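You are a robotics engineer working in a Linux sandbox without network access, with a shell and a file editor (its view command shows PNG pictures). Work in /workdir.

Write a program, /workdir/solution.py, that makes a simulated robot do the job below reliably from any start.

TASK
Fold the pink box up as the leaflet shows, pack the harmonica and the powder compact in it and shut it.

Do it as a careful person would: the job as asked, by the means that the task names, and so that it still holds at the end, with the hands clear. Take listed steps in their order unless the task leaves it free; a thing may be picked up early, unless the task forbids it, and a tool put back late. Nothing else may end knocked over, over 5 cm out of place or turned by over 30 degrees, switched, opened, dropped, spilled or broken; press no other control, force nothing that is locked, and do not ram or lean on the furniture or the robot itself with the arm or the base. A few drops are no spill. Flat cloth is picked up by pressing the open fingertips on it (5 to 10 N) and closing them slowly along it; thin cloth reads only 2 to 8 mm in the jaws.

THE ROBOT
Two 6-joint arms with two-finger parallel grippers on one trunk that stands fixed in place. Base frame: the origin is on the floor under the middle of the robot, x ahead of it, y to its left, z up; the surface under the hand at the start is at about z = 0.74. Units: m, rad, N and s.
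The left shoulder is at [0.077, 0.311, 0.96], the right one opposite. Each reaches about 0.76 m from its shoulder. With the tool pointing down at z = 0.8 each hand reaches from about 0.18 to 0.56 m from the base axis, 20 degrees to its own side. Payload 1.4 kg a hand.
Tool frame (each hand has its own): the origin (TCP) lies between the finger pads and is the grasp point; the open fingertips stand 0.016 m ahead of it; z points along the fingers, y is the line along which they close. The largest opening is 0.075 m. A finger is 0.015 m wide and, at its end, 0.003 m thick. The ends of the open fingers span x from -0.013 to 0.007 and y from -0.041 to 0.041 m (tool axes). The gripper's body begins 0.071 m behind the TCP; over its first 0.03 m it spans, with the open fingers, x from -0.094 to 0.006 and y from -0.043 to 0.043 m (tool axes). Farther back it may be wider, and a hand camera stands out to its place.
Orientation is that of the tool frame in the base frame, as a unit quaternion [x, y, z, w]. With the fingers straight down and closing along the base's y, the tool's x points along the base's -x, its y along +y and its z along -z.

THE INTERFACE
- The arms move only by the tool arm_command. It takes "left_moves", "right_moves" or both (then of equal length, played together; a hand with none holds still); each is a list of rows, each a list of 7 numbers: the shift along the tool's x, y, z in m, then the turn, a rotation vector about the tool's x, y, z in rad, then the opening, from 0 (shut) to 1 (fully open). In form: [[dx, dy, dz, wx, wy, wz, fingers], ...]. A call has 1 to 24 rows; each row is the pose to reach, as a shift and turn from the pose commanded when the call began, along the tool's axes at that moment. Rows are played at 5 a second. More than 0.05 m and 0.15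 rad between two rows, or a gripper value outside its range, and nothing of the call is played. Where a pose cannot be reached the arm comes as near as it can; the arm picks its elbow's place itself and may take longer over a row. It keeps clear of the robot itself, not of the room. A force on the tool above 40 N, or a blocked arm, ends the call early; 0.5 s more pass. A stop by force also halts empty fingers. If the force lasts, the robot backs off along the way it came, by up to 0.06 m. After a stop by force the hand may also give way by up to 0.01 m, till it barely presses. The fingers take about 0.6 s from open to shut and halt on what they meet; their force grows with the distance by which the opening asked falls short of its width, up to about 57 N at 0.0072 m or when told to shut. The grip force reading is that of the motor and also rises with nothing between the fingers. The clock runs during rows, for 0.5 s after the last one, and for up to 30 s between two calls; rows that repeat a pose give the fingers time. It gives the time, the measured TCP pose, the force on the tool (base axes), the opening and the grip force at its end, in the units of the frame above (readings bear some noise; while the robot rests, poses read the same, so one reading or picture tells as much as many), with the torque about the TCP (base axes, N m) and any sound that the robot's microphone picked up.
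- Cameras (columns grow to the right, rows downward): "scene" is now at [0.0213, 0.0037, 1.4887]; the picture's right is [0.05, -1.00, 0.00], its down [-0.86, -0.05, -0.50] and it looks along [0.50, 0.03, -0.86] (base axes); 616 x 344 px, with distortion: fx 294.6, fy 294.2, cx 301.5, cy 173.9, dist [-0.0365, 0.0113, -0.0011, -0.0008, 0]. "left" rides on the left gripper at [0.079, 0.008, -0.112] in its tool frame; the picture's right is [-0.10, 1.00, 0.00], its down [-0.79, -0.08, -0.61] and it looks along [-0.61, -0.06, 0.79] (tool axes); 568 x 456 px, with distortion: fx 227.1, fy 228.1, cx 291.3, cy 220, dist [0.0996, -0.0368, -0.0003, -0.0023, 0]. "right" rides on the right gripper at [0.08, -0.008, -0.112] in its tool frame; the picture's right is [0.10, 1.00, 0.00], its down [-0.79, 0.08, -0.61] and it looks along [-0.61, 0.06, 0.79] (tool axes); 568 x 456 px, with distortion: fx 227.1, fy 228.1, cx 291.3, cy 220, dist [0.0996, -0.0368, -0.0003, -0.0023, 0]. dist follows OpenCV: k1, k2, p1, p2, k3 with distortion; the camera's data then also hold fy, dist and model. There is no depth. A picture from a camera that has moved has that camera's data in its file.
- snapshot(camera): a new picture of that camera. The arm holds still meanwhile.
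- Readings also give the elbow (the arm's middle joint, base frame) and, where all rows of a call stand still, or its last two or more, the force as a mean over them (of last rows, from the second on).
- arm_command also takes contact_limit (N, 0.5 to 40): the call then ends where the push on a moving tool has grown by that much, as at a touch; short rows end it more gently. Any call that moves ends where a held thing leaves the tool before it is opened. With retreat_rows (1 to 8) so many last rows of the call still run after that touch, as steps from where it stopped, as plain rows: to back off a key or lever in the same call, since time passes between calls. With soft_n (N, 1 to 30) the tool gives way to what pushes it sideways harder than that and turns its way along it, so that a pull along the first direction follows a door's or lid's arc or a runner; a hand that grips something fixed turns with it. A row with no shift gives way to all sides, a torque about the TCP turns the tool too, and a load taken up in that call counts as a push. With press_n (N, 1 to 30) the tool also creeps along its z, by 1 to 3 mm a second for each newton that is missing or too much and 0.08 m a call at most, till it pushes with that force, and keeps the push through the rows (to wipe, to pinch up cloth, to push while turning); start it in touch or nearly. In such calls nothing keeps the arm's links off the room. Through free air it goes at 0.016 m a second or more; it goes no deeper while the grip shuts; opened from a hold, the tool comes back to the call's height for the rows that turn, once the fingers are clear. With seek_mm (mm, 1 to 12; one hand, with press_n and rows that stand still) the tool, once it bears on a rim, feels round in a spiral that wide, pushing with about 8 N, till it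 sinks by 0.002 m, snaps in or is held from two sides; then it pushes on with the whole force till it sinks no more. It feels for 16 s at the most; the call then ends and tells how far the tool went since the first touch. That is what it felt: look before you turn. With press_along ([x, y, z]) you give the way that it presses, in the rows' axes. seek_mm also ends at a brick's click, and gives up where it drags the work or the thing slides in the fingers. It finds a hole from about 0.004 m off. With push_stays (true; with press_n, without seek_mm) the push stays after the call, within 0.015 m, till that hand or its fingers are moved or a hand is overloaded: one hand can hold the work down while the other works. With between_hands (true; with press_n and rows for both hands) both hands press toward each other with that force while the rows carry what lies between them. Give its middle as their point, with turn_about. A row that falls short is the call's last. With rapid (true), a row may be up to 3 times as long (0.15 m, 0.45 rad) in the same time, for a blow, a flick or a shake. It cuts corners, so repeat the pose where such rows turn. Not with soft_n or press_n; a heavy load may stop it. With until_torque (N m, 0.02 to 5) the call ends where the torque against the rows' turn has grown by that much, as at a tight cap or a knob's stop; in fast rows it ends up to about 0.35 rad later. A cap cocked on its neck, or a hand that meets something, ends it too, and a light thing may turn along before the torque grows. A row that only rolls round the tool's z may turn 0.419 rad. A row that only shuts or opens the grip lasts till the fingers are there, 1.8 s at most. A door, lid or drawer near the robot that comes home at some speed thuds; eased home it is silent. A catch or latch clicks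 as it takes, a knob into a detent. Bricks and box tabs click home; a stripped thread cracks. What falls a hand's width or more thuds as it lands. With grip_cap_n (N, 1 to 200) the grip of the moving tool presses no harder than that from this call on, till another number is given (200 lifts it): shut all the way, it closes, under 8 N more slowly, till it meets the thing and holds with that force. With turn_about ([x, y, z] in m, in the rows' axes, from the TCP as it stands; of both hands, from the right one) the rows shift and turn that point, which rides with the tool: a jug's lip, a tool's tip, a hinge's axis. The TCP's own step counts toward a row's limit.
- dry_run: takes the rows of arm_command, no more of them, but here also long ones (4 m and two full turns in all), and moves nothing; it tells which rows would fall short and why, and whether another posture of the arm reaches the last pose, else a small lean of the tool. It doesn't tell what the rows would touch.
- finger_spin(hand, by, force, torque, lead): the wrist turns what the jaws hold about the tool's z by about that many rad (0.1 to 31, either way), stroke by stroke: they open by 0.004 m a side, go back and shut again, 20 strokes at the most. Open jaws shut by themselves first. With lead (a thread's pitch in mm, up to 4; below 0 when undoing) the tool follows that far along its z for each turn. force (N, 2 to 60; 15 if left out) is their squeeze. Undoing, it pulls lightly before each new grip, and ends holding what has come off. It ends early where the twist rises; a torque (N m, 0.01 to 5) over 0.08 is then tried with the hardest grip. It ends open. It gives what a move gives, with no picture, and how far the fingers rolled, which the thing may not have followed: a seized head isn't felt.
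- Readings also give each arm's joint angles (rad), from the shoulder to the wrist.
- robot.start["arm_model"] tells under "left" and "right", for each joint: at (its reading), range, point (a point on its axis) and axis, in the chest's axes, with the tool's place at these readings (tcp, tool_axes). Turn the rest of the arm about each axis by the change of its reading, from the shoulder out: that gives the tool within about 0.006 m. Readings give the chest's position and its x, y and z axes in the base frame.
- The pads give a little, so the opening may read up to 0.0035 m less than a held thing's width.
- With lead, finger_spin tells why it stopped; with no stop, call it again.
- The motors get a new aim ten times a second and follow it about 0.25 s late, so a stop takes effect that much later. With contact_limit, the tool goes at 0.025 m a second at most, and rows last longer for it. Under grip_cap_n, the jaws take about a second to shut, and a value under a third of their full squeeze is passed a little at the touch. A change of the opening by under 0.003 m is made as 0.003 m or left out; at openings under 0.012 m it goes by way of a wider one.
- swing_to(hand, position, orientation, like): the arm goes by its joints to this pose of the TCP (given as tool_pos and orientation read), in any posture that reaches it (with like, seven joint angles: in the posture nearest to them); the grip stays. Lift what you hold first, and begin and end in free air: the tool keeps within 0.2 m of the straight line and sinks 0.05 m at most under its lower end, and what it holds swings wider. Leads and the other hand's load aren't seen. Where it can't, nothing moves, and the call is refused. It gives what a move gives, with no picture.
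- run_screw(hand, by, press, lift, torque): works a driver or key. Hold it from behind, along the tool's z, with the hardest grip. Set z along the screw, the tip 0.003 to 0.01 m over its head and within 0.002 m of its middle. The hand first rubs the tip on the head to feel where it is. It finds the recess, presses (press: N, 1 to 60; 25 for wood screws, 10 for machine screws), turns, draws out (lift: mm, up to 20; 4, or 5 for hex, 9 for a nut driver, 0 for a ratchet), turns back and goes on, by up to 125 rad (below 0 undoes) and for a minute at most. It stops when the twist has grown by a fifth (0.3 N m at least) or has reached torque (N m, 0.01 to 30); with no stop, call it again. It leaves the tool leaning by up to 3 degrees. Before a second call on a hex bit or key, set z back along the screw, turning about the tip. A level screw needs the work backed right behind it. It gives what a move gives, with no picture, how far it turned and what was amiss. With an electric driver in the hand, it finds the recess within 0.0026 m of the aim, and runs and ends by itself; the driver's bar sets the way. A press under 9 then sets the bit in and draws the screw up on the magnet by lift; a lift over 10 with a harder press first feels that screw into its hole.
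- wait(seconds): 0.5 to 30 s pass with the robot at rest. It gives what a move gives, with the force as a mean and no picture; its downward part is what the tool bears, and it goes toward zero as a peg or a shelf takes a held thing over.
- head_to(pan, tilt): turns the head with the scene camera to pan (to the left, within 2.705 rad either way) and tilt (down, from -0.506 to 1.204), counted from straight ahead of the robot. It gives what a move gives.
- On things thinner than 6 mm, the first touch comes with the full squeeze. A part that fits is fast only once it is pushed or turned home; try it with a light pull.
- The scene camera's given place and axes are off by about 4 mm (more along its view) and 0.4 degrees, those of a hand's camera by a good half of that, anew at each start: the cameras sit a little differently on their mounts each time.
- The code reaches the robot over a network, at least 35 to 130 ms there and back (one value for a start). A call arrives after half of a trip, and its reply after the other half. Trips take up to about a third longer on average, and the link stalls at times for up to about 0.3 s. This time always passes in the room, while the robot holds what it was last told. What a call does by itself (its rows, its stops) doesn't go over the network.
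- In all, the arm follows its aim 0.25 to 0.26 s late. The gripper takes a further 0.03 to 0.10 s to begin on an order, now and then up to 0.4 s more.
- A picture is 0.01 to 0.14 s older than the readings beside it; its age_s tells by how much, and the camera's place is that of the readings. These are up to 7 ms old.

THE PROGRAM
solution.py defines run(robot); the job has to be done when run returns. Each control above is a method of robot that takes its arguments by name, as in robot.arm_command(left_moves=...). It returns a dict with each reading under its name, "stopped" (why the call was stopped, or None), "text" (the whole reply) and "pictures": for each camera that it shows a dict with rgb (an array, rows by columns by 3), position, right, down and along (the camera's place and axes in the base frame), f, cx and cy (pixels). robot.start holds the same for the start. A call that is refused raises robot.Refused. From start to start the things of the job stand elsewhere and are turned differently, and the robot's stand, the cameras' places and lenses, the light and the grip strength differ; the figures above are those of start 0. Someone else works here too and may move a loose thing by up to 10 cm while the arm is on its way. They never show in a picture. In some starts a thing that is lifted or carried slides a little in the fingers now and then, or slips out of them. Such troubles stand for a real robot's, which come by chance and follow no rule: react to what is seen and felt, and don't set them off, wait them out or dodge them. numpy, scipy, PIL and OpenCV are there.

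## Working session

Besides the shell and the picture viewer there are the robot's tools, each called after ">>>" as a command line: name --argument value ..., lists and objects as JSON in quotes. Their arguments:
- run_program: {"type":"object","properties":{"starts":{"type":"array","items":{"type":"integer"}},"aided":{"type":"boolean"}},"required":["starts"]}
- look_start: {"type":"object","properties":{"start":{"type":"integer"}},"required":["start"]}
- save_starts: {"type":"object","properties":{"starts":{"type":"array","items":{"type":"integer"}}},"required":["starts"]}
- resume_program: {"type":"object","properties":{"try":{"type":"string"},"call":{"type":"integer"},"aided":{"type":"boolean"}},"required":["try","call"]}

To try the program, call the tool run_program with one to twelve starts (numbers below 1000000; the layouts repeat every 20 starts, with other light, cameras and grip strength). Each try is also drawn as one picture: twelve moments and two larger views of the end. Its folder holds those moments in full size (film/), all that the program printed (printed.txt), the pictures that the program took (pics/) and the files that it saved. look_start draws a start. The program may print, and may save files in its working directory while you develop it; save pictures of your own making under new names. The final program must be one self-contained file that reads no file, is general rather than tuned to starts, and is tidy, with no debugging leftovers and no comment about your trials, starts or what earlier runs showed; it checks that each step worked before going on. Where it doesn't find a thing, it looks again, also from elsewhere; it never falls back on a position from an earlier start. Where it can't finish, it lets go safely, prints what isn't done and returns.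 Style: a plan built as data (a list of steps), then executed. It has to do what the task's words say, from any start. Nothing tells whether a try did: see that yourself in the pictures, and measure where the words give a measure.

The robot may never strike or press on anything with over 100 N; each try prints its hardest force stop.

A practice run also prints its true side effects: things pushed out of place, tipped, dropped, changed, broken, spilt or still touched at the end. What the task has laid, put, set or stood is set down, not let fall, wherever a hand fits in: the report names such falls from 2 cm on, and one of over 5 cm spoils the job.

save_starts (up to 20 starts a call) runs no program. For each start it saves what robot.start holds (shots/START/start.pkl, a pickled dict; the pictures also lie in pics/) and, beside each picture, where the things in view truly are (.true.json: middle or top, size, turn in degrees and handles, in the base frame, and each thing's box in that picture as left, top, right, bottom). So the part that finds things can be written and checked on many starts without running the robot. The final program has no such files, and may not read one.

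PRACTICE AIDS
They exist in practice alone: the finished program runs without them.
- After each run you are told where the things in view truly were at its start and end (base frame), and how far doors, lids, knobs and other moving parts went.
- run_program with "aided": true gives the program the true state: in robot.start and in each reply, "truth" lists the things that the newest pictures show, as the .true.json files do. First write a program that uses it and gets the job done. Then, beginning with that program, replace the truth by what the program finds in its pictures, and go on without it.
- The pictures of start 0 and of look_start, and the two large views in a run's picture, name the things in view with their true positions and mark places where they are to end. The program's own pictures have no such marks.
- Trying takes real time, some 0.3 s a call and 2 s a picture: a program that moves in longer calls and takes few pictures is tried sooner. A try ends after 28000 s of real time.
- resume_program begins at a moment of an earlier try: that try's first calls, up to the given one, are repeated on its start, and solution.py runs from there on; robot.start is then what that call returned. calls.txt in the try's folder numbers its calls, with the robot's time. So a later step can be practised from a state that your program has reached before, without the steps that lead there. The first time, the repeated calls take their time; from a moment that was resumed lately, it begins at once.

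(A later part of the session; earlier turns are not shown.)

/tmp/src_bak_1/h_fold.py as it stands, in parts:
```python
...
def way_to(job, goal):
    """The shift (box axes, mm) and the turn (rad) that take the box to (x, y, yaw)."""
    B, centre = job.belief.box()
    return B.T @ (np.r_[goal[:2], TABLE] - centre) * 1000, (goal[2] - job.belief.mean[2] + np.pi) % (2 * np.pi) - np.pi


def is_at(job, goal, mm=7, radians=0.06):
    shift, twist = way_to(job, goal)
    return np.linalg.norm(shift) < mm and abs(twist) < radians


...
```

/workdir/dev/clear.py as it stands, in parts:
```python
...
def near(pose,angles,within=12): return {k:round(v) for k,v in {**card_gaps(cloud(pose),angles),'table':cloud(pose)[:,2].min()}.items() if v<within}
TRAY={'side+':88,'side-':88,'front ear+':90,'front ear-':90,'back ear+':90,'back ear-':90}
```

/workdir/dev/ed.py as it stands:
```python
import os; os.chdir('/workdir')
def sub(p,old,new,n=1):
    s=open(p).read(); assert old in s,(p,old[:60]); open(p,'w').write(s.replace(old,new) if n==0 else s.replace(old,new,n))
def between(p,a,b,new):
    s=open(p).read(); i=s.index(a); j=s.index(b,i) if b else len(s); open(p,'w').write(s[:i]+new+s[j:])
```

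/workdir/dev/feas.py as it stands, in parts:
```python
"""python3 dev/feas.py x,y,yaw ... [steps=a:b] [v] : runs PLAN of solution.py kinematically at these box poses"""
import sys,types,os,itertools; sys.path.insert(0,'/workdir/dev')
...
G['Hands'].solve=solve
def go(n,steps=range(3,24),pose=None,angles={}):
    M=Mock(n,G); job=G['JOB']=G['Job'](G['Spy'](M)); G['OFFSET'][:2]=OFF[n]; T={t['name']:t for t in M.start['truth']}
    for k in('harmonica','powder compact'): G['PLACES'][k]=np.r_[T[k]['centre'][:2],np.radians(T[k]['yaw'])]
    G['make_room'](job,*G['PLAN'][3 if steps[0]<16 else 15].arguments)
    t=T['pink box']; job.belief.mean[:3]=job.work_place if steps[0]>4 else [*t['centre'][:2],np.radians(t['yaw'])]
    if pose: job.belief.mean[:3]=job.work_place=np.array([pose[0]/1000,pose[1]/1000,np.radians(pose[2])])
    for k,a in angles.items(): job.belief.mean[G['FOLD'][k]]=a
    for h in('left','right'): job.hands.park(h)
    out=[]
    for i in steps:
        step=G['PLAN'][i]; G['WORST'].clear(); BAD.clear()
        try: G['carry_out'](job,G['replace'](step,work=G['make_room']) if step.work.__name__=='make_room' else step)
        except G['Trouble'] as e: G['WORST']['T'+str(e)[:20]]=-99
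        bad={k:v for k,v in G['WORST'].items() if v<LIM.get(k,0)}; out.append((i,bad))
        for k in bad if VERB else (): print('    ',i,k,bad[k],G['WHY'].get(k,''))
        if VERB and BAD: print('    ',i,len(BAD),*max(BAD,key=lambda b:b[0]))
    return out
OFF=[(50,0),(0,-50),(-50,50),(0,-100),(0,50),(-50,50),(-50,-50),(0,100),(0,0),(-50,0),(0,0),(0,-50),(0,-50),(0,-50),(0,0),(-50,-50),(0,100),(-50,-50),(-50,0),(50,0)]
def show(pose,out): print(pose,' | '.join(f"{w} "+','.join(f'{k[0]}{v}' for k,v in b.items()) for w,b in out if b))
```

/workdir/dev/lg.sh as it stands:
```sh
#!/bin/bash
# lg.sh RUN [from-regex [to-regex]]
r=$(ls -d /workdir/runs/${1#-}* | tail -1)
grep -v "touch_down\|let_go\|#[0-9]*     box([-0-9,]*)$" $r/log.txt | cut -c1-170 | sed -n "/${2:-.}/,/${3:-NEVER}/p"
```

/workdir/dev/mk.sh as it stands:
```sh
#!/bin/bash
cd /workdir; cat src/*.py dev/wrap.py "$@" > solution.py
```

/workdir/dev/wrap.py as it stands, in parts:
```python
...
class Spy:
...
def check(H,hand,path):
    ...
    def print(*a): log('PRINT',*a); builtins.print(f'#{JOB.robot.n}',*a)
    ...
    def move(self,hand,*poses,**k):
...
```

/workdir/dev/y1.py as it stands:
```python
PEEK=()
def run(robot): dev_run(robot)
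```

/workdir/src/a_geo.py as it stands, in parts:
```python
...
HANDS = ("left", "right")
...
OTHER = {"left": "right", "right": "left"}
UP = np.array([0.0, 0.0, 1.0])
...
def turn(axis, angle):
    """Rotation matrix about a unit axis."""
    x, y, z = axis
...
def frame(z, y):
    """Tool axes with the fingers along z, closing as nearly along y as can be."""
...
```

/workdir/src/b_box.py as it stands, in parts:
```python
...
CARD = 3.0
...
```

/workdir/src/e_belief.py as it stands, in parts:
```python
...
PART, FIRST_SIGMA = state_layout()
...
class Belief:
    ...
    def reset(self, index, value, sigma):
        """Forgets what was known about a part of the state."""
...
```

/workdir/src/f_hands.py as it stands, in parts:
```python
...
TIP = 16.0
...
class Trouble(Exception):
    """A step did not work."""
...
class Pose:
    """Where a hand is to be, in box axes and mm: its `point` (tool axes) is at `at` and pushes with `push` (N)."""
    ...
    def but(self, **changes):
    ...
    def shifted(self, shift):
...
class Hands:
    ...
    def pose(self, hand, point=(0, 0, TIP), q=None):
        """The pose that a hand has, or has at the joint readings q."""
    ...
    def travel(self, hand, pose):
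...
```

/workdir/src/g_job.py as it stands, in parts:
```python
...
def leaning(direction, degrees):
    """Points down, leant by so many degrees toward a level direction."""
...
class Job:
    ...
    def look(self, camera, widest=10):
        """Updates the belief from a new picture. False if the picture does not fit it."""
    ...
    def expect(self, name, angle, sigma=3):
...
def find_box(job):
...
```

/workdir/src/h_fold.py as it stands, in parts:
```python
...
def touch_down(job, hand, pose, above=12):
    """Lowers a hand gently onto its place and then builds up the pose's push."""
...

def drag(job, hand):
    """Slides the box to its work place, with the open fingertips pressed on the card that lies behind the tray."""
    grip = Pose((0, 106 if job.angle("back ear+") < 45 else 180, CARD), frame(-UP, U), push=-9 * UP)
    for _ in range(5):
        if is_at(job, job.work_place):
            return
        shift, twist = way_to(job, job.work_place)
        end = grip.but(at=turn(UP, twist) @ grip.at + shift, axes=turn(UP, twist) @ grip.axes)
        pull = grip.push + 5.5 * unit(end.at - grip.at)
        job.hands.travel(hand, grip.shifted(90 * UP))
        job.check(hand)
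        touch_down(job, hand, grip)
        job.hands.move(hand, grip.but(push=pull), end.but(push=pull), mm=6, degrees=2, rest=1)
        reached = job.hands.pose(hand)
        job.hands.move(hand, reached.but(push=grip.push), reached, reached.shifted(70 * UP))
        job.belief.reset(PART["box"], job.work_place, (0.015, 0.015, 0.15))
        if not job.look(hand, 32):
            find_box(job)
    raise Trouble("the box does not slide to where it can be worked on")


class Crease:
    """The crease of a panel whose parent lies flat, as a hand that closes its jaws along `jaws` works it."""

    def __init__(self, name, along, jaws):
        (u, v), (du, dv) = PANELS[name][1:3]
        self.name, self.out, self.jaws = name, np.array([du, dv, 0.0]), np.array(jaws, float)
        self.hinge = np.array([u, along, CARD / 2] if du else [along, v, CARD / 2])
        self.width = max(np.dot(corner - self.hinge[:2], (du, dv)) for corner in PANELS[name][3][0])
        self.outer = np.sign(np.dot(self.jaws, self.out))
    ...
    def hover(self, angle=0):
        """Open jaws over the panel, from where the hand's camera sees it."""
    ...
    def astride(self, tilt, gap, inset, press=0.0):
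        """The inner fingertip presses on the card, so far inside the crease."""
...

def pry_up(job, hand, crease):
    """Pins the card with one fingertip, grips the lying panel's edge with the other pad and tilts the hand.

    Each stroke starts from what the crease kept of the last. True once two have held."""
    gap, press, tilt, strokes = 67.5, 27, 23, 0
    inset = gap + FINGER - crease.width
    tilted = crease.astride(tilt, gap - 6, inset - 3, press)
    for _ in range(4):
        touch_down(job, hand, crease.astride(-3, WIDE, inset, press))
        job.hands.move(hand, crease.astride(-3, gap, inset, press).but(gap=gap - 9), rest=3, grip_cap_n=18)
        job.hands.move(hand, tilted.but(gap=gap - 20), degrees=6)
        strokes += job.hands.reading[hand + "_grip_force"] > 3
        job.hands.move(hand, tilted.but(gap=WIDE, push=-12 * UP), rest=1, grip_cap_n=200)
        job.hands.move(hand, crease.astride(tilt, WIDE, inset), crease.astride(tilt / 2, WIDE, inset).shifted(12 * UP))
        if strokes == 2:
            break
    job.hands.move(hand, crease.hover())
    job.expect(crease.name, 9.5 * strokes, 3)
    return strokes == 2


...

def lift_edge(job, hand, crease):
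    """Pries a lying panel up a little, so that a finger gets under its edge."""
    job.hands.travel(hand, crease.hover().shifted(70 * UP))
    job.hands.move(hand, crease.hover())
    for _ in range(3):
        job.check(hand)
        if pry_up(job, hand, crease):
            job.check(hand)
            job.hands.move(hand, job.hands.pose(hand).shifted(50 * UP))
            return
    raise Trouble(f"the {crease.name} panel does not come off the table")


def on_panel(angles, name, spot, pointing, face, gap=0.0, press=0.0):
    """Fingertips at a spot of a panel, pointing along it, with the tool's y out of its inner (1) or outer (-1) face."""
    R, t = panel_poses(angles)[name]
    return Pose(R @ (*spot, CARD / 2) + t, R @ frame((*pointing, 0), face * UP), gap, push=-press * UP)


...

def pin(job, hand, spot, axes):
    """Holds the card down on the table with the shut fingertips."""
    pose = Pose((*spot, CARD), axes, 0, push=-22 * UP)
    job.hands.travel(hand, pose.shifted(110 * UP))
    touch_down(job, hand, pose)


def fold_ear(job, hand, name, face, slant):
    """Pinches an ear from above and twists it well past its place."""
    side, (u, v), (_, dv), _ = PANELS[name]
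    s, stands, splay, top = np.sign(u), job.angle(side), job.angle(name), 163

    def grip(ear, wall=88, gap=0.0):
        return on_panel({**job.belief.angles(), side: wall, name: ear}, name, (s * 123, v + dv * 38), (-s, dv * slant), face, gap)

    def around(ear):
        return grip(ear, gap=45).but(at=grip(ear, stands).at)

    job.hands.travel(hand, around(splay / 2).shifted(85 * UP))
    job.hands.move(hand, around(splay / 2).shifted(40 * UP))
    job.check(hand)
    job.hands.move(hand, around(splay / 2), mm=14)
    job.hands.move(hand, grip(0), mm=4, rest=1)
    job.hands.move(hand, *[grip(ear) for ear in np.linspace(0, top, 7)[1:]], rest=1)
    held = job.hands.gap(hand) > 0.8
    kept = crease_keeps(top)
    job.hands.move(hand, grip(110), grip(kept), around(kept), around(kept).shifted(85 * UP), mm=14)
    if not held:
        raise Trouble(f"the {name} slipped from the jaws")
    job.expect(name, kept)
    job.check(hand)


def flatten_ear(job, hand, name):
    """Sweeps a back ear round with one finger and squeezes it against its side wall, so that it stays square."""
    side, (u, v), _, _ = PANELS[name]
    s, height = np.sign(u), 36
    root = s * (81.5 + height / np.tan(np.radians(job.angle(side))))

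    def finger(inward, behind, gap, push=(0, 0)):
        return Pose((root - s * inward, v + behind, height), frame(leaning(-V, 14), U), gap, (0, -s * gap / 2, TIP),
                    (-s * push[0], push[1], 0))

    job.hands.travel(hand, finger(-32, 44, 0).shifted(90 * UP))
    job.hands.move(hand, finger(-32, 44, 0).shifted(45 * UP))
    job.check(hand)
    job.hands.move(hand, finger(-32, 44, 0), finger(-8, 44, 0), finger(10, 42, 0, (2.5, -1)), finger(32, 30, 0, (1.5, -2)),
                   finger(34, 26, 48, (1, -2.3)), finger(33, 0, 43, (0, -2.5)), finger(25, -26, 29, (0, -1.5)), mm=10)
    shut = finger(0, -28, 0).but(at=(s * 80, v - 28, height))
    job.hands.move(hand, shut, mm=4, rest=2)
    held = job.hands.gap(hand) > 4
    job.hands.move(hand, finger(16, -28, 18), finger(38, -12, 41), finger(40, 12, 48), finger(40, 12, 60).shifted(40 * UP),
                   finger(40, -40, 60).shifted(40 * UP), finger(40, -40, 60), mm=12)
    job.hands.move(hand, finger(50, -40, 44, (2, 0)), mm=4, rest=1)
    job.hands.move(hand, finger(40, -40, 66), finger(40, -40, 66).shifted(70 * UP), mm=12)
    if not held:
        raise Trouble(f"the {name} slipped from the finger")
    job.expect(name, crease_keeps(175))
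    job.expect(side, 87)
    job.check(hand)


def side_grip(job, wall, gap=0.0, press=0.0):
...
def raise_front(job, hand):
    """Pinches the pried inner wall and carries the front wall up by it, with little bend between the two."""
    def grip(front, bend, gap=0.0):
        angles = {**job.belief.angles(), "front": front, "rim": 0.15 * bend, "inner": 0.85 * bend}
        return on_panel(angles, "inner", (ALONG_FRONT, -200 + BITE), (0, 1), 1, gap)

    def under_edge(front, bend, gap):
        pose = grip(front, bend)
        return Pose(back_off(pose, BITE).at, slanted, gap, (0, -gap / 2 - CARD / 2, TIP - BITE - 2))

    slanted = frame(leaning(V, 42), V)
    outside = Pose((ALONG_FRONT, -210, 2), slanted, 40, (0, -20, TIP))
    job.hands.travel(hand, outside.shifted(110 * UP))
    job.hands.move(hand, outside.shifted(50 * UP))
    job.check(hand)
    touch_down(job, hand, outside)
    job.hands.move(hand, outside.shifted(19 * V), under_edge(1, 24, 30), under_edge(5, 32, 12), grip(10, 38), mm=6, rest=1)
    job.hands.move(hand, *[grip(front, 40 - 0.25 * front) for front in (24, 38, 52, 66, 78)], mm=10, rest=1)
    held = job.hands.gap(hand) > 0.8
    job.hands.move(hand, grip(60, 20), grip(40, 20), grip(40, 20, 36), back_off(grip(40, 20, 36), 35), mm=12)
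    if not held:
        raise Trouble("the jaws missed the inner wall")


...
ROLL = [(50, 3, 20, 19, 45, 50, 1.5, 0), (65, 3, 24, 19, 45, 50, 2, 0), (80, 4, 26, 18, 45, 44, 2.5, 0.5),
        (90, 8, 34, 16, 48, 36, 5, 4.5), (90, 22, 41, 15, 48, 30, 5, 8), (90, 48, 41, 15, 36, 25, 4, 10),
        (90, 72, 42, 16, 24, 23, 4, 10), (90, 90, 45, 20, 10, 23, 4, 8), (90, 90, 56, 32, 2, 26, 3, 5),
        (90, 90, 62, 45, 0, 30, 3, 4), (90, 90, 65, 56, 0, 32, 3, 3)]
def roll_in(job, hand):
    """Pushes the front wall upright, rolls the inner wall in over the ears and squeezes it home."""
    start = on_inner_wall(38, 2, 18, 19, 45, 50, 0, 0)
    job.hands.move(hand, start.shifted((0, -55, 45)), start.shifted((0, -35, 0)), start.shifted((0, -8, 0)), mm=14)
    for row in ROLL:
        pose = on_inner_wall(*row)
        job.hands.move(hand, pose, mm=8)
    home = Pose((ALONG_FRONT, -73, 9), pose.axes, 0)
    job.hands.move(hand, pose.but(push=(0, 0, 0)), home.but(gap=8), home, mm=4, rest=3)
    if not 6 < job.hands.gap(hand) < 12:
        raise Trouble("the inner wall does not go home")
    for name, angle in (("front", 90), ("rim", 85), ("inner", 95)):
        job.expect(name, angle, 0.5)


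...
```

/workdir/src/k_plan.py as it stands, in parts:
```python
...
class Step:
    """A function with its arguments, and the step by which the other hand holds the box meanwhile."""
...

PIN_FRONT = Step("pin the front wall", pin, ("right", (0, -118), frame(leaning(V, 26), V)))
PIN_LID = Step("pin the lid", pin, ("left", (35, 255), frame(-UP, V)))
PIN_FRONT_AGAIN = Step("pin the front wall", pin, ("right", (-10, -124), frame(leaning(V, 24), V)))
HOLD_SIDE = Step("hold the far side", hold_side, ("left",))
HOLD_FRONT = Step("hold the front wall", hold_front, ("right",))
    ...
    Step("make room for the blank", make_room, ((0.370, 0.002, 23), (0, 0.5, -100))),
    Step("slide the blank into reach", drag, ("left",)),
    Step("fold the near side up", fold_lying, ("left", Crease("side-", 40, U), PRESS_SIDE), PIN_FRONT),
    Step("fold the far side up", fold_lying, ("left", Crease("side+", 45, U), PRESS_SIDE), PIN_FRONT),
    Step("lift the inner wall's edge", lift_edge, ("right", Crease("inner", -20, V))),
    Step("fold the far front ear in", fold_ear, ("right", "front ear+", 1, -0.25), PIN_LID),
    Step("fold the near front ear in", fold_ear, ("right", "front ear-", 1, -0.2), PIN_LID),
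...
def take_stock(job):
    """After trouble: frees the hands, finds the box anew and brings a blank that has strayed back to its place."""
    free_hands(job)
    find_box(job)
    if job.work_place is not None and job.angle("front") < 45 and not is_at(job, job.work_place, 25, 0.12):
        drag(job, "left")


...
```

```bash
cd /workdir; cat > /tmp/e.py <<'EOF'
exec(open('/workdir/dev/ed.py').read())
between('src/h_fold.py','def drag','class Crease','''def carried(pose, shift, twist):
    """A pose that goes along as the box is shifted and turned."""
    return pose.but(at=turn(UP, twist) @ pose.at + shift, axes=turn(UP, twist) @ pose.axes)


ON_INNER_WALL = Pose((-10, -170, CARD), frame(leaning(V, 24), V), 0)
ON_LID = Pose((20, 225, CARD), frame(-UP, V), 0)


def drag(job):
    """Slides the blank to its work place, with each hand's fingertips pressed on one of its ends."""
    hands, grips = job.hands, {"left": ON_LID.but(push=-9 * UP), "right": ON_INNER_WALL.but(push=-9 * UP)}
    for _ in range(4):
        if is_at(job, job.work_place):
            return
        for hand, grip in grips.items():
            hands.travel(hand, grip.shifted(80 * UP))
        job.check("scene")
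        shift, twist = way_to(job, job.work_place)
        ends = {hand: carried(grip, shift, twist) for hand, grip in grips.items()}
        for hand, grip in grips.items():
            touch_down(job, hand, grip)
        count = 1 + int(max(np.linalg.norm(ends[hand].at - grips[hand].at) for hand in HANDS) / 16)
        for share in np.arange(1, count + 1) / count:
            for hand, grip in grips.items():
                hands.move(hand, carried(grip, share * shift, share * twist), mm=8)
        for hand in HANDS * 4:
            lag = (ends[hand].at - hands.pose(hand).at) * (1, 1, 0)
            if np.linalg.norm(lag) > 3:
                aim = hands.pose(hand, q=hands.goal[hand])
                hands.move(hand, ends[hand].but(at=aim.at + lag * min(1, 16 / np.linalg.norm(lag))), mm=5)
        for hand in HANDS:
            hands.move(hand, hands.pose(hand).but(push=-9 * UP))
        for hand in HANDS:
            hands.move(hand, hands.pose(hand), hands.pose(hand).shifted(60 * UP))
        job.belief.reset(PART["box"], job.work_place, (0.01, 0.01, 0.06))
        if not job.look("scene", 10):
            find_box(job)
    raise Trouble("the box does not slide to where it can be worked on")


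''')
sub('src/h_fold.py','def pry_up(job, hand, crease):','def pry_up(job, hand, crease, tilt=23):')
sub('src/h_fold.py','gap, press, tilt, strokes = 67.5, 27, 23, 0','gap, press, strokes = 67.5, 27, 0')
sub('src/h_fold.py','job.expect(crease.name, 9.5 * strokes, 3)','job.expect(crease.name, 7 * strokes, 3)')
between('src/h_fold.py','def lift_edge','def on_panel','')
between('src/h_fold.py','def pin(','def fold_ear','''def pin(job, hand, pose):
    """Holds the card down on the table with the shut fingertips."""
    job.hands.travel(hand, pose.shifted(110 * UP))
    touch_down(job, hand, pose.but(push=-22 * UP))


''')
sub('src/h_fold.py','''    def finger(inward, behind, gap, push=(0, 0)):
        return Pose((root - s * inward, v + behind, height), frame(leaning(-V, 14), U), gap, (0, -s * gap / 2, TIP),
                    (-s * push[0], push[1], 0))
''','''    def finger(inward, behind, gap, push=(0, 0)):
        return Pose((root - s * inward, v + behind, height), frame(leaning(-V, 14), U), gap, (0, -s * gap / 2, TIP),
                    (-s * push[0], push[1], push[1]))
''')
sub('src/h_fold.py','''finger(10, 42, 0, (2.5, -1)), finger(32, 30, 0, (1.5, -2)),
                   finger(34, 26, 48, (1, -2.3)), finger(33, 0, 43, (0, -2.5)), finger(25, -26, 29, (0, -1.5)), mm=10)''','''finger(10, 42, 0, (1.7, -1)), finger(32, 30, 0, (0.5, -2)),
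                   finger(34, 26, 66, (0, -2.3)), finger(33, 0, 62, (0, -2.5)), finger(25, -26, 52, (0, -1.5)), mm=10)''')
sub('src/h_fold.py','''    """Pinches the pried inner wall and carries the front wall up by it, with little bend between the two."""''','''    """Pries the inner wall up, pinches it and carries the front wall up by it, with little bend between the two."""''')
sub('src/h_fold.py','''    job.hands.travel(hand, outside.shifted(110 * UP))
    job.hands.move(hand, outside.shifted(50 * UP))
    job.check(hand)
    touch_down''','''    crease = Crease("inner", -20, V)
    job.hands.travel(hand, crease.hover().shifted(70 * UP))
    job.hands.move(hand, crease.hover())
    job.check(hand)
    if not pry_up(job, hand, crease, 38):
        raise Trouble("the inner wall does not come off the table")
    job.hands.move(hand, outside.shifted(50 * UP))
    job.check(hand)
    touch_down''')
sub('src/h_fold.py','''        job.hands.move(hand, pose, mm=8)
    home''','''        job.hands.move(hand, pose, mm=8)
        if row is ROLL[7]:
            job.hands.move(OTHER[hand], side_grip(job, 88.7, 0, 16))
    home''')
between('src/k_plan.py','PIN_FRONT =','HOLD_SIDE','''PIN_FRONT = Step("pin the inner wall", pin, ("right", ON_INNER_WALL))
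PIN_LID = Step("pin the lid", pin, ("left", ON_LID))
''')
sub('src/k_plan.py','PIN_FRONT_AGAIN','PIN_FRONT',0)
sub('src/k_plan.py','''    Step("lift the inner wall's edge", lift_edge, ("right", Crease("inner", -20, V))),\n''','')
sub('src/k_plan.py','drag, ("left",))','drag)')
sub('src/k_plan.py','drag(job, "left")','drag(job)')
sub('src/i_lid.py','''    shift, twist = way_to(job, job.work_place)
    end = grip.but(at=turn(UP, twist) @ grip.at + shift, axes=turn(UP, twist) @ grip.axes)
    job.hands.move(hand, grip, end, mm=10''','''    job.hands.move(hand, grip, carried(grip, *way_to(job, job.work_place)), mm=10''')
sub('dev/feas.py','range(3,24)','range(3,23)'); sub('dev/feas.py','steps[0]<16 else 15','steps[0]<15 else 14')
EOF
python3 /tmp/e.py; dev/mk.sh dev/y1.py;  cat > /tmp/f.py <<'EOF'
import sys; sys.path.insert(0,'/workdir/dev')
from feas import *
LIM.update(arms=45,stand=20,clutter=20,high=-99)
for n in map(int,sys.argv[1].split(',')): show((n,OFF[n]),go(n,range(3,14)))
EOF
export OMP_NUM_THREADS=1; (python3 /tmp/f.py 3,6,8,9,14 > /tmp/o1 2>&1 &  python3 /tmp/f.py 0,2,4,7,16 > /tmp/o2 2>&1; wait); cat /tmp/o1 /tmp/o2
cat > /tmp/g.py <<'EOF'
import sys; sys.path.insert(0,'/workdir/dev')
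from redo import *
exec(open('/workdir/dev/clear.py').read())
c=Crease('inner',-20,V)
for p in (c.hover(),c.astride(-3,75,13),c.astride(38,61,10)): print(near(p,{**TRAY,'front ear+':84,'front ear-':84},25))
EOF
python3 /tmp/g.py
```

```text
(3, (0, -100)) 4 c-2 | 5 s9 | 9 s4 | 11 a15 | 12 m-5,a34 | 13 a35
(6, (-50, -50)) 4 c-3,s-6 | 5 s3 | 9 s8 | 11 a6 | 12 a26 | 13 a35
(8, (0, 0)) 4 c12 | 5 s-1 | 9 s14 | 11 c16,a-1 | 12 a19 | 13 a35
(9, (-50, 0)) 4 c12 | 5 s-1 | 9 s14 | 11 c4,a-1 | 12 c10,a19 | 13 a35
(14, (0, 0)) 4 s1 | 5 s-1 | 9 s14 | 11 c16,a-1 | 12 a19 | 13 a35
(0, (50, 0)) 4 m-3 | 5 s-1 | 9 s14 | 11 a-1 | 12 a19 | 13 a35
(2, (-50, 50)) 5 s-5 | 11 c1,a-9 | 12 c3,a13 | 13 a28
(4, (0, 50)) 5 s-5 | 11 c1,a-9 | 12 c7,a13 | 13 a28
(7, (0, 100)) 4 c14 | 5 c14,s-7 | 7 c14 | 8 m-12 | 9 c14 | 11 c-11,a-12 | 12 c0,a8 | 13 a21
(16, (0, 100)) 4 c-2 | 5 c14,s-7 | 7 c14 | 8 m-12 | 9 c14 | 11 c-11,a-12 | 12 c0,a8 | 13 a21
{}
{'front': 0, 'rim': 3, 'inner': 5, 'table': -1}
{'front': 0, 'rim': 2, 'inner': 8, 'side+': 10, 'front ear+': 2, 'front ear-': 0, 'table': 3}
```

```bash
cd /workdir; cat > /tmp/e.py <<'EOF'
exec(open('/workdir/dev/ed.py').read())
sub('src/h_fold.py','''    """Pries the inner wall up, pinches it and carries the front wall up by it, with little bend between the two."""''','''    """Pinches the pried inner wall and carries the front wall up by it, with little bend between the two."""''')
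between('src/h_fold.py','''    crease = Crease("inner", -20, V)''','''    job.hands.move(hand, outside.shifted(50''','''    job.hands.travel(hand, outside.shifted(110 * UP))
''')
sub('src/h_fold.py','def on_panel','''def lift_edge(job, hand, crease):
    """Pries the inner wall up a little, so that a finger gets under its edge. The rim takes half of the bend."""
    job.hands.travel(hand, crease.hover().shifted(70 * UP))
    job.hands.move(hand, crease.hover())
    job.check(hand)
    if not pry_up(job, hand, crease, 38):
        raise Trouble("the inner wall does not come off the table")
    job.expect(crease.name, 9)


def on_panel''')
between('src/h_fold.py','ON_INNER_WALL =','def drag','''ON_INNER_WALL = Pose((-10, -170, CARD), frame(leaning(V, 24), V), 0)
ON_FRONT_WALL = ON_INNER_WALL.but(at=(-10, -124, CARD))
ON_LID = Pose((35, 255, CARD), frame(-UP, V), 0)


''')
sub('src/h_fold.py','''{"left": ON_LID.but(push=-9 * UP), "right": ON_INNER_WALL.but(push=-9 * UP)}''','''{"left": ON_LID.but(at=(25, 165, CARD), push=-9 * UP), "right": ON_FRONT_WALL.but(push=-9 * UP)}''')
sub('src/k_plan.py','''PIN_FRONT = Step("pin the inner wall", pin, ("right", ON_INNER_WALL))''','''PIN_INNER = Step("pin the inner wall", pin, ("right", ON_INNER_WALL))
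PIN_FRONT = Step("pin the front wall", pin, ("right", ON_FRONT_WALL))''')
sub('src/k_plan.py','PRESS_SIDE), PIN_FRONT','PRESS_SIDE), PIN_INNER',0)
sub('src/k_plan.py','''    Step("fold the far front ear''','''    Step("lift the inner wall's edge", lift_edge, ("right", Crease("inner", -20, V))),\n    Step("fold the far front ear''')
sub('dev/feas.py','range(3,23)','range(3,24)'); sub('dev/feas.py','steps[0]<15 else 14','steps[0]<16 else 15')
EOF
python3 /tmp/e.py; dev/mk.sh dev/y1.py;  cat > /tmp/f.py <<'EOF'
import sys; sys.path.insert(0,'/workdir/dev')
from feas import *
LIM.update(arms=45,stand=20,clutter=20,high=-99)
for n in map(int,sys.argv[1].split(',')): show((n,OFF[n]),go(n,range(3,5)))
EOF
export OMP_NUM_THREADS=1; (python3 /tmp/f.py 0,1,2,3,4,5,6,7,8,9 v > /tmp/o1 2>&1 &  python3 /tmp/f.py 10,11,12,13,14,15,16,17,18,19 v > /tmp/o2 2>&1; wait); cat /tmp/o1 /tmp/o2 | grep -v ') *$' | cut -c1-150
```

```text
     4 stand 18 l at[ 25. 165.   3.] z[   0.   -0. -100.] g0 25
(5, (-50, 50)) 4 s18
     4 clutter 0 r at[ -11. -121.    3.] z[ -2.  41. -91.] g0 box1 [-94. -43. -55.] [ 458. -165.   50.]
(16, (0, 100)) 4 c0
```

```bash
cd /workdir; cat > /tmp/e.py <<'EOF'
exec(open('/workdir/dev/ed.py').read())
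sub('src/h_fold.py','''    hands, grips = job.hands, {"left": ON_LID.but(at=(25, 165, CARD), push=-9 * UP), "right": ON_FRONT_WALL.but(push=-9 * UP)}''','''    hands = job.hands
    grips = {"left": ON_LID.but(at=(25, 165, CARD), push=-9 * UP),
             "right": ON_FRONT_WALL.but(at=(-40, -120, CARD), push=-9 * UP)}''')
EOF
python3 /tmp/e.py; dev/mk.sh dev/y1.py
```

```text
(no output)
```

>>> run_program --starts '[8,3,16]' --aided true

```text
start 8: the program ran to its end; ended at 790 s after 470 calls; force stops 0; side effects: none; picture: runs/079_start8/film.png
truly, at the start (base frame, m): pink box middle [0.368, -0.034, 0.741], turned 27.0 degrees; harmonica middle [0.581, 0.255, 0.749], turned -178.0 degrees; pink box inside top [0.367, -0.032, 0.743], turned 27.0 degrees; powder compact middle [0.563, -0.15, 0.748], turned -111.0 degrees; cedar ring middle [0.335, 0.505, 0.79], turned -81.0 degrees; folded orange t-shirt middle [0.336, 0.51, 0.771], turned -89.0 degrees; folded red t-shirt middle [0.335, 0.502, 0.75], turned -91.0 degrees; cedar block middle [0.295, -0.435, 0.779], turned -73.0 degrees; brush middle [0.37, -0.435, 0.784], turned -88.0 degrees; folded grey shorts middle [0.336, -0.432, 0.763], turned -89.0 degrees; folded black shorts middle [0.323, -0.442, 0.747], turned -91.0 degrees; blue shorts middle [0.571, 0.48, 0.775], its own corners (two of the hem, then the upper outer ends) [[0.522, 0.496, 0.745], [0.564, 0.38, 0.745], [0.605, 0.429, 0.745], [0.602, 0.473, 0.745]], the middle of its top edge [0.665, 0.509, 0.749], 26% lying open; tub middle [0.567, 0.48, 0.777], turned -90.0 degrees; pink box lid flap middle [0.231, 0.237, 0.741], turned to 0.0 degrees (shut 90.0, open 0.0); green t-shirt middle [0.57, -0.401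, 0.776], its own corners (two of the hem, then the upper outer ends) [[0.491, -0.405, 0.745], [0.563, -0.397, 0.745], [0.619, -0.499, 0.745], [0.515, -0.324, 0.745]], the middle of its top edge [0.654, -0.424, 0.749], 21% lying open; pink box left front ear middle [0.315, -0.175, 0.741], turned to -0.0 degrees (shut 90.0, open 0.0)
truly, at the end (base frame, m): pink box middle [0.371, -0.065, 0.741], turned -4.0 degrees; harmonica middle [0.369, -0.036, 0.752], turned 175.0 degrees; cedar block middle [0.295, -0.435, 0.779], turned -73.0 degrees; brush middle [0.37, -0.435, 0.784], turned -88.0 degrees; folded grey shorts middle [0.336, -0.432, 0.763], turned -89.0 degrees; cedar ring middle [0.335, 0.505, 0.79], turned -81.0 degrees; folded black shorts middle [0.323, -0.442, 0.747], turned -91.0 degrees; folded orange t-shirt middle [0.336, 0.51, 0.771], turned -89.0 degrees; folded red t-shirt middle [0.335, 0.502, 0.75], turned -91.0 degrees; pink box wall top middle [0.367, -0.138, 0.801], turned to 81.6 degrees (shut 90.0, open 0.0); pink box left front ear middle [0.314, -0.135, 0.771], turned to 89.6 degrees (shut 90.0, open 0.0); pink box front wall middle [0.366, -0.141, 0.771], turned to 89.6 degrees (shut 90.0, open 0.0); pink box inner wall middle [0.367, -0.134, 0.772], turned to 97.6 degrees (shut 90.0, open 0.0); pink box lid flap middle [0.367, -0.13, 0.775], turned to 87.5 degrees (shut 90.0, open 0.0); green t-shirt middle [0.57, -0.401, 0.776], its own corners (two of the hem, then the upper outer ends) [[0.491, -0.405, 0.745], [0.563, -0.397, 0.745], [0.619, -0.499, 0.745], [0.515, -0.324, 0.745]], the middle of its top edge [0.654, -0.424, 0.749], 21% lying open; pink box lid middle [0.372, -0.058, 0.8], turned to 92.4 degrees (shut 90.0, open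 0.0)
truly, parts that move: pink box lid flap turns from 90 (shut) to 0 (open) degrees: 0 at the start, 0 to 137.4 on the way, 87.5 at the end; pink box left front ear turns from 90 (shut) to 0 (open) degrees: -0 at the start, -33.1 to 163 on the way, 89.6 at the end; pink box inner wall turns from 90 (shut) to 0 (open) degrees: -0 at the start, -0 to 111.2 on the way, 97.6 at the end; pink box wall top turns from 90 (shut) to 0 (open) degrees: -0 at the start, -0.9 to 95 on the way, 81.6 at the end; pink box right lid wing turns from 90 (shut) to 0 (open) degrees: 0 at the start, 0 to 172 on the way, 97.5 at the end; pink box lid turns from 90 (shut) to 0 (open) degrees: -0 at the start, -6.2 to 92.4 on the way, 92.4 at the end; pink box back wall turns from 90 (shut) to 0 (open) degrees: -0 at the start, -0.7 to 90.5 on the way, 87.9 at the end; pink box right back ear turns from 90 (shut) to 0 (open) degrees: 0 at the start, -34.1 to 172.1 on the way, 89.5 at the end
#469 reached the end 469

start 3: the program ran to its end; ended at 1225 s after 747 calls; force stops 1, the hardest at 40 N; side effects: none; picture: runs/079_start3/film.png
truly, at the start (base frame, m): pink box middle [0.347, -0.032, 0.741], turned -8.0 degrees; harmonica middle [0.588, 0.159, 0.749], turned -125.0 degrees; pink box inside top [0.347, -0.031, 0.743], turned -8.0 degrees; powder compact middle [0.582, -0.267, 0.748], turned -119.0 degrees; cedar block middle [0.295, -0.535, 0.779], turned -73.0 degrees; cedar ring middle [0.335, 0.405, 0.79], turned -81.0 degrees; brush middle [0.37, -0.535, 0.784], turned -88.0 degrees; folded grey shorts middle [0.336, -0.532, 0.763], turned -89.0 degrees; folded orange t-shirt middle [0.336, 0.41, 0.771], turned -89.0 degrees; folded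 black shorts middle [0.323, -0.542, 0.747], turned -91.0 degrees; folded red t-shirt middle [0.335, 0.402, 0.75], turned -91.0 degrees; pink box lid flap middle [0.389, 0.268, 0.741], turned to 0.0 degrees (shut 90.0, open 0.0); green t-shirt middle [0.57, -0.501, 0.776], its own corners (two of the hem, then the upper outer ends) [[0.491, -0.505, 0.745], [0.563, -0.497, 0.745], [0.619, -0.599, 0.745], [0.515, -0.424, 0.745]], the middle of its top edge [0.654, -0.524, 0.749], 21% lying open; white tray middle [0.567, -0.51, 0.765], turned -90.0 degrees; pink box left lid wing middle [0.278, 0.19, 0.741], turned to 0.0 degrees (shut 90.0, open 0.0); blue shorts middle [0.571, 0.38, 0.775], its own corners (two of the hem, then the upper outer ends) [[0.522, 0.396, 0.745], [0.564, 0.28, 0.745], [0.605, 0.328, 0.745], [0.602, 0.373, 0.745]], the middle of its top edge [0.665, 0.409, 0.749], 26% lying open
truly, at the end (base frame, m): pink box middle [0.38, -0.137, 0.742], turned -1.0 degrees; harmonica middle [0.588, 0.159, 0.749], turned -125.0 degrees; pink box inside top [0.38, -0.135, 0.743], turned -1.0 degrees; powder compact middle [0.582, -0.267, 0.748], turned -119.0 degrees; cedar ring middle [0.335, 0.405, 0.79], turned -81.0 degrees; folded orange t-shirt middle [0.336, 0.41, 0.771], turned -89.0 degrees; folded red t-shirt middle [0.335, 0.402, 0.75], turned -91.0 degrees; pink box wall top middle [0.378, -0.21, 0.801], turned to 84.2 degrees (shut 90.0, open 0.0); pink box front wall middle [0.378, -0.213, 0.771], turned to 89.6 degrees (shut 90.0, open 0.0); cedar block middle [0.295, -0.535, 0.779], turned -73.0 degrees; pink box inner wall middle [0.378, -0.206, 0.772], turned to 95.0 degrees (shut 90.0, open 0.0); brush middle [0.37, -0.535, 0.784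], turned -88.0 degrees; folded grey shorts middle [0.336, -0.532, 0.763], turned -89.0 degrees; folded black shorts middle [0.323, -0.542, 0.747], turned -91.0 degrees; pink box left side middle [0.298, -0.135, 0.771], turned to 89.0 degrees (shut 90.0, open 0.0); pink box lid flap middle [0.387, 0.167, 0.742], turned to 0.6 degrees (shut 90.0, open 0.0)
truly, parts that move: pink box lid flap turns from 90 (shut) to 0 (open) degrees: 0 at the start, 0 to 0.7 on the way, 0.6 at the end; pink box left lid wing turns from 90 (shut) to 0 (open) degrees: 0 at the start, 0 to 172 on the way, 97.1 at the end; pink box inner wall turns from 90 (shut) to 0 (open) degrees: -0 at the start, -0 to 108 on the way, 95 at the end; pink box wall top turns from 90 (shut) to 0 (open) degrees: -0 at the start, -0.6 to 97.7 on the way, 84.2 at the end; pink box front wall turns from 90 (shut) to 0 (open) degrees: -0 at the start, -1.3 to 90.5 on the way, 89.6 at the end; pink box lid turns from 90 (shut) to 0 (open) degrees: 0 at the start, -0.2 to 1.5 on the way, 0 at the end; pink box back wall turns from 90 (shut) to 0 (open) degrees: -0 at the start, -2.1 to 0.5 on the way, -0 at the end; pink box left back ear turns from 90 (shut) to 0 (open) degrees: 0 at the start, -36.7 to 172.1 on the way, 90 at the end
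#138 Trouble while trying to slide the blank into reach: the box does not slide to where it can be worked on
#178 Trouble while trying to fold the far side up: the left arm was stopped: a pose is out of reach
#402 Trouble while trying to fold the far wing: a pose is out of the left arm's reach
#581 Trouble while trying to fold the far wing: the wing+ panel does not stay up
#740 Trouble while trying to fold the far wing: the left arm was stopped: stopped in row 7 (left hand): the force on the tool passed its limit at 40 N (the readings are from after the stop); the commanded pose is now the measured one
#740 GAVE UP 17

start 16: the program ran to its end; ended at 421 s after 341 calls; force stops 0; side effects: none; picture: runs/079_start16/film.png
truly, at the start (base frame, m): pink box middle [0.419, 0.035, 0.741], turned -14.0 degrees; harmonica middle [0.587, 0.359, 0.749], turned -105.0 degrees; pink box inside top [0.42, 0.037, 0.743], turned -14.0 degrees; powder compact middle [0.61, -0.089, 0.748], turned -106.0 degrees; cedar block middle [0.295, -0.335, 0.779], turned -73.0 degrees; cedar ring middle [0.335, 0.605, 0.79], turned -81.0 degrees; brush middle [0.37, -0.335, 0.784], turned -88.0 degrees; folded orange t-shirt middle [0.336, 0.61, 0.771], turned -89.0 degrees; folded grey shorts middle [0.336, -0.332, 0.763], turned -89.0 degrees; folded red t-shirt middle [0.335, 0.602, 0.75], turned -91.0 degrees; folded black shorts middle [0.323, -0.342, 0.747], turned -91.0 degrees; pink box left lid wing middle [0.375, 0.264, 0.741], turned to 0.0 degrees (shut 90.0, open 0.0); pink box lid flap middle [0.494, 0.329, 0.741], turned to 0.0 degrees (shut 90.0, open 0.0); green t-shirt middle [0.57, -0.301, 0.776], its own corners (two of the hem,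 then the upper outer ends) [[0.491, -0.305, 0.745], [0.563, -0.297, 0.745], [0.619, -0.399, 0.745], [0.515, -0.224, 0.745]], the middle of its top edge [0.654, -0.324, 0.749], 21% lying open; white tray middle [0.567, -0.31, 0.765], turned -90.0 degrees; blue shorts middle [0.571, 0.58, 0.775], its own corners (two of the hem, then the upper outer ends) [[0.522, 0.596, 0.745], [0.564, 0.48, 0.745], [0.605, 0.529, 0.745], [0.602, 0.573, 0.745]], the middle of its top edge [0.665, 0.609, 0.749], 26% lying open
truly, at the end (base frame, m): pink box middle [0.381, 0.066, 0.742], turned 4.0 degrees; harmonica middle [0.587, 0.359, 0.749], turned -105.0 degrees; pink box inside top [0.381, 0.067, 0.743], turned 4.0 degrees; powder compact middle [0.61, -0.089, 0.748], turned -106.0 degrees; cedar block middle [0.295, -0.335, 0.779], turned -73.0 degrees; brush middle [0.37, -0.335, 0.784], turned -88.0 degrees; folded grey shorts middle [0.336, -0.332, 0.763], turned -89.0 degrees; folded black shorts middle [0.323, -0.342, 0.747], turned -91.0 degrees; pink box lid flap middle [0.358, 0.368, 0.742], turned to 0.0 degrees (shut 90.0, open 0.0); pink box left lid wing middle [0.266, 0.268, 0.742], turned to 0.2 degrees (shut 90.0, open 0.0); pink box lid middle [0.366, 0.272, 0.741], turned to 0.0 degrees (shut 90.0, open 0.0); pink box right lid wing middle [0.464, 0.283, 0.742], turned to 0.2 degrees (shut 90.0, open 0.0); pink box back wall middle [0.373, 0.172, 0.742], turned to -0.0 degrees (shut 90.0, open 0.0); pink box left back ear middle [0.263, 0.16, 0.742], turned to -0.0 degrees (shut 90.0, open 0.0); cedar ring middle [0.335, 0.605, 0.79], turned -81.0 degrees; folded orange t-shirt middle [0.336, 0.61, 0.771], turned -89.0 degrees
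truly, parts that move: pink box left lid wing turns from 90 (shut) to 0 (open) degrees: 0 at the start, 0 to 0.2 on the way, 0.2 at the end; pink box lid flap turns from 90 (shut) to 0 (open) degrees: 0 at the start, 0 to 0 on the way, 0 at the end; pink box inner wall turns from 90 (shut) to 0 (open) degrees: -0 at the start, -0 to -0 on the way, -0 at the end; pink box wall top turns from 90 (shut) to 0 (open) degrees: -0 at the start, -0 to 0.5 on the way, 0.4 at the end; pink box left back ear turns from 90 (shut) to 0 (open) degrees: 0 at the start, 0 to 0 on the way, -0 at the end; pink box lid turns from 90 (shut) to 0 (open) degrees: 0 at the start, 0 to 0.1 on the way, 0 at the end; pink box back wall turns from 90 (shut) to 0 (open) degrees: -0 at the start, -0.1 to -0 on the way, -0 at the end; pink box left side turns from 90 (shut) to 0 (open) degrees: -0 at the start, -0 to -0 on the way, 0 at the end
#144 Trouble while trying to slide the blank into reach: the box does not slide to where it can be worked on
#240 Trouble while trying to slide the blank into reach: the box does not slide to where it can be worked on
#334 Trouble while trying to slide the blank into reach: the box does not slide to where it can be worked on
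#334 GAVE UP 4
```

View /workdir/runs/079_start8/film.png

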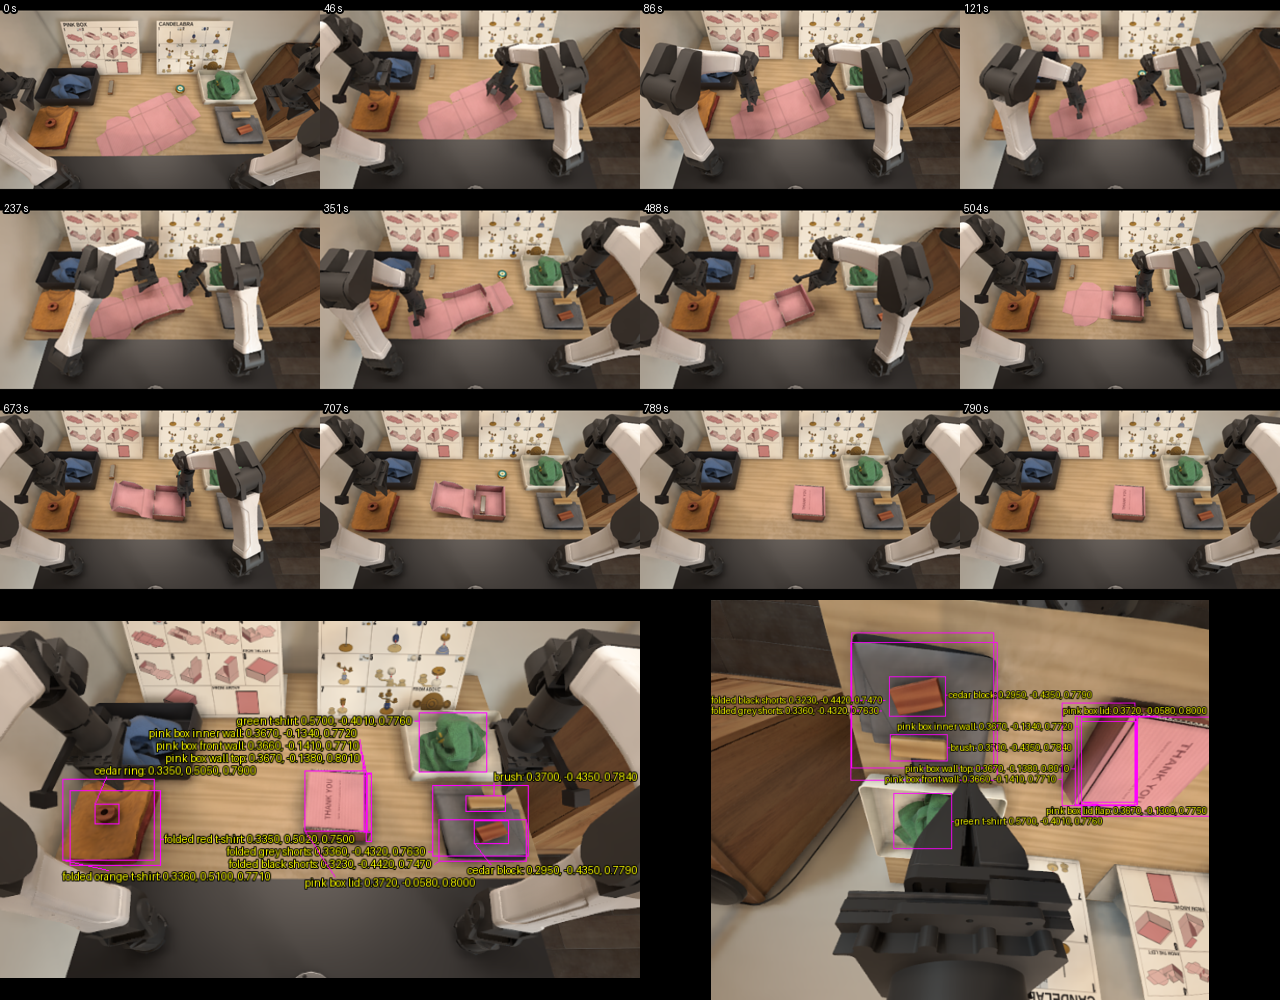

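```bash
cd /workdir; dev/lg.sh 079_start16 "== 4" "PRINT" | head -60 | cut -c1-110
```

```text
== 4 slide the blank into reach @35 t=48.6
#38 s(435, 582) box(419,35,-14) err[-5.8 -2.1 -0.1]
#43 drag:18 l at [ 24 166   4] off [14 -3  1] F [ 2 -2  8] gap 0.0 g36
#44 drag:18 r at [ -43 -121    2] off [-3 -3 -1] F [-2  0 10] gap 0.0 g44
#45 drag:18 l at [ 21 167   3] off [26 -6  0] F [ 7 -1  7] gap 0.0 g36
#46 drag:18 r at [ -44 -121    2] off [-3 -5 -1] F [-2 -2 11] gap 0.0 g44
#47 drag:18 l at [ 15 171   4] off [34 -7  1] F [ 6 -2  5] gap 0.0 g36
#48 drag:18 r at [ -44 -121    2] off [-4 -6 -1] F [-2 -3 12] gap 0.0 g44
#49 drag:18 l at [  3 175   4] off [37 -5  1] F [ 7 -1  6] gap 0.0 g36
#50 drag:18 r at [ -44 -120    3] off [-3 -8  0] F [-3 -4 11] gap 0.0 g44
#51 drag:18 l at [-12 180   4] off [37 -3  1] F [ 6 -1  6] gap 0.0 g36
#52 drag:18 r at [ -45 -119    2] off [ -4 -10  -1] F [-1 -5 12] gap 0.0 g44
#53 drag:18 l at [-26 184   3] off [38 -2  0] F [ 6 -1  6] gap 0.0 g36
#54 drag:18 r at [ -45 -119    2] off [ -4 -13  -1] F [-2 -5 12] gap 0.0 g44
#55 drag:18 l at [-41 186   3] off [37 -1  0] F [8 1 4] gap 0.0 g36
#56 drag:18 r at [ -45 -117    2] off [ -4 -15  -1] F [-1 -5 12] gap 0.0 g44
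#57 drag:18 l at [-56 189   3] off [37  0  0] F [ 4 -1  6] gap 0.0 g36
#58 drag:18 r at [ -46 -116    2] off [ -5 -18  -1] F [-1 -6 13] gap 0.0 g44
#59 drag:23 l at [-71 190   4] off [38  1  1] F [7 0 4] gap 0.0 g36
#60 drag:23 r at [ -46 -113    3] off [-10 -30   0] F [-2 -8 16] gap 0.0 g44
#61 drag:23 l at [-90 191   4] off [35  3  1] F [6 1 4] gap 0.0 g36
#62 drag:23 r at [ -47 -110    3] off [-15 -38   0] F [ -2 -10  16] gap 0.0 g44
#63 drag:23 r at [ -46 -109    3] off [-20 -49   0] F [  0 -10  16] gap 0.0 g44
#64 drag:23 r at [ -46 -108    3] off [-25 -58   0] F [ -2 -11  18] gap 0.0 g44
#65 drag:25 l at [-92 192   3] off [3 0 0] F [-2 -1  5] gap 0.0 g36
#66 drag:25 r at [ -45 -111    5] off [ 1 -3  1] F [3 4 8] gap 0.0 g44
#67 drag:27 l at [-92 192  63] off [0 0 0] F [ 0  0 -3] gap 0.0 g36
#68 drag:27 r at [ -43 -112   64] off [ 2 -1 -1] F [ 4  3 -3] gap 0.0 g43
#69 s(457, 566) box(397,56,-4) err[-8.5  0.7  0.7]
#72 s(451, 561) box(397,56,-4) err[-8.3  0.4  0.7]
#77 drag:18 l at [ 25 167   3] off [14 -2  0] F [ 7 -1  6] gap 0.0 g36
#78 drag:18 r at [ -44 -123    2] off [-6 -4 -1] F [-3 -4 12] gap 0.0 g44
#79 drag:18 l at [ 23 167   3] off [26 -7  0] F [ 5 -2  6] gap 0.0 g36
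#80 drag:18 r at [ -45 -122    2] off [-8 -6 -1] F [-3 -2 12] gap 0.0 g44
#81 drag:18 l at [ 18 170   3] off [34 -8  0] F [ 6 -2  4] gap 0.0 g36
#82 drag:18 r at [ -44 -122    3] off [-9 -8  0] F [-3 -4 13] gap 0.0 g44
#83 drag:18 l at [  5 175   3] off [35 -6  0] F [ 4 -1  6] gap 0.0 g36
#84 drag:18 r at [ -44 -122    2] off [-11 -11  -1] F [-4 -4 12] gap 0.0 g43
#85 drag:23 l at [ -8 178   4] off [38 -6  1] F [ 6 -1  5] gap 0.0 g36
#86 drag:23 r at [ -44 -121    3] off [-23 -20   0] F [-4 -6 13] gap 0.0 g44
#87 drag:23 l at [-24 181   3] off [38 -5  0] F [ 5 -1  4] gap 0.0 g36
#88 drag:23 r at [ -43 -120    3] off [-32 -28   0] F [-5 -7 14] gap 0.0 g44
#89 drag:23 l at [-33 181   3] off [35 -4  0] F [ 7 -1  4] gap 0.0 g37
#90 drag:23 r at [ -43 -119    3] off [-42 -35   0] F [-5 -7 15] gap 0.0 g44
#91 drag:23 r at [ -43 -119    3] off [-51 -42   0] F [-6 -8 16] gap 0.0 g44
#92 drag:25 l at [-31 182   3] off [2 0 0] F [0 1 7] gap 0.0 g36
#93 drag:25 r at [ -43 -120    4] off [-1 -1  1] F [ 2  1 11] gap 0.0 g44
#94 drag:27 l at [-31 183  62] off [-1  0 -2] F [ 0  0 -4] gap 0.0 g36
#95 drag:27 r at [ -44 -121   64] off [-1 -1  0] F [ 2  1 -2] gap 0.0 g44
#96 s(460, 566) box(390,61,0) err[-9.6  2.4  0.3]
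#99 s(450, 559) box(390,61,0) err[-9.7  2.5  0.3]
#104 drag:18 l at [ 25 167   3] off [12 -2  0] F [ 5 -2  6] gap 0.0 g36
#105 drag:18 r at [ -42 -122    2] off [-5 -3 -1] F [-5 -2 12] gap 0.0 g44
#106 drag:18 l at [ 23 168   3] off [22 -5  0] F [ 4 -1  5] gap 0.0 g36
#107 drag:18 r at [ -43 -121    2] off [-8 -3 -1] F [-4 -2 12] gap 0.0 g44
#108 drag:18 l at [ 22 168   3] off [32 -8  0] F [ 1 -2  7] gap 0.0 g35
#109 drag:18 r at [ -41 -121    3] off [-10  -5   0] F [-4 -2 11] gap 0.0 g44
#110 drag:23 l at [  9 172   4] off [35 -7  1] F [ 4 -2  4] gap 0.0 g36
#111 drag:23 r at [ -41 -121    3] off [-19 -10   0] F [-5 -3 13] gap 0.0 g44
#112 drag:23 l at [ -5 175   3] off [37 -7  0] F [ 5 -3  5] gap 0.0 g36
```

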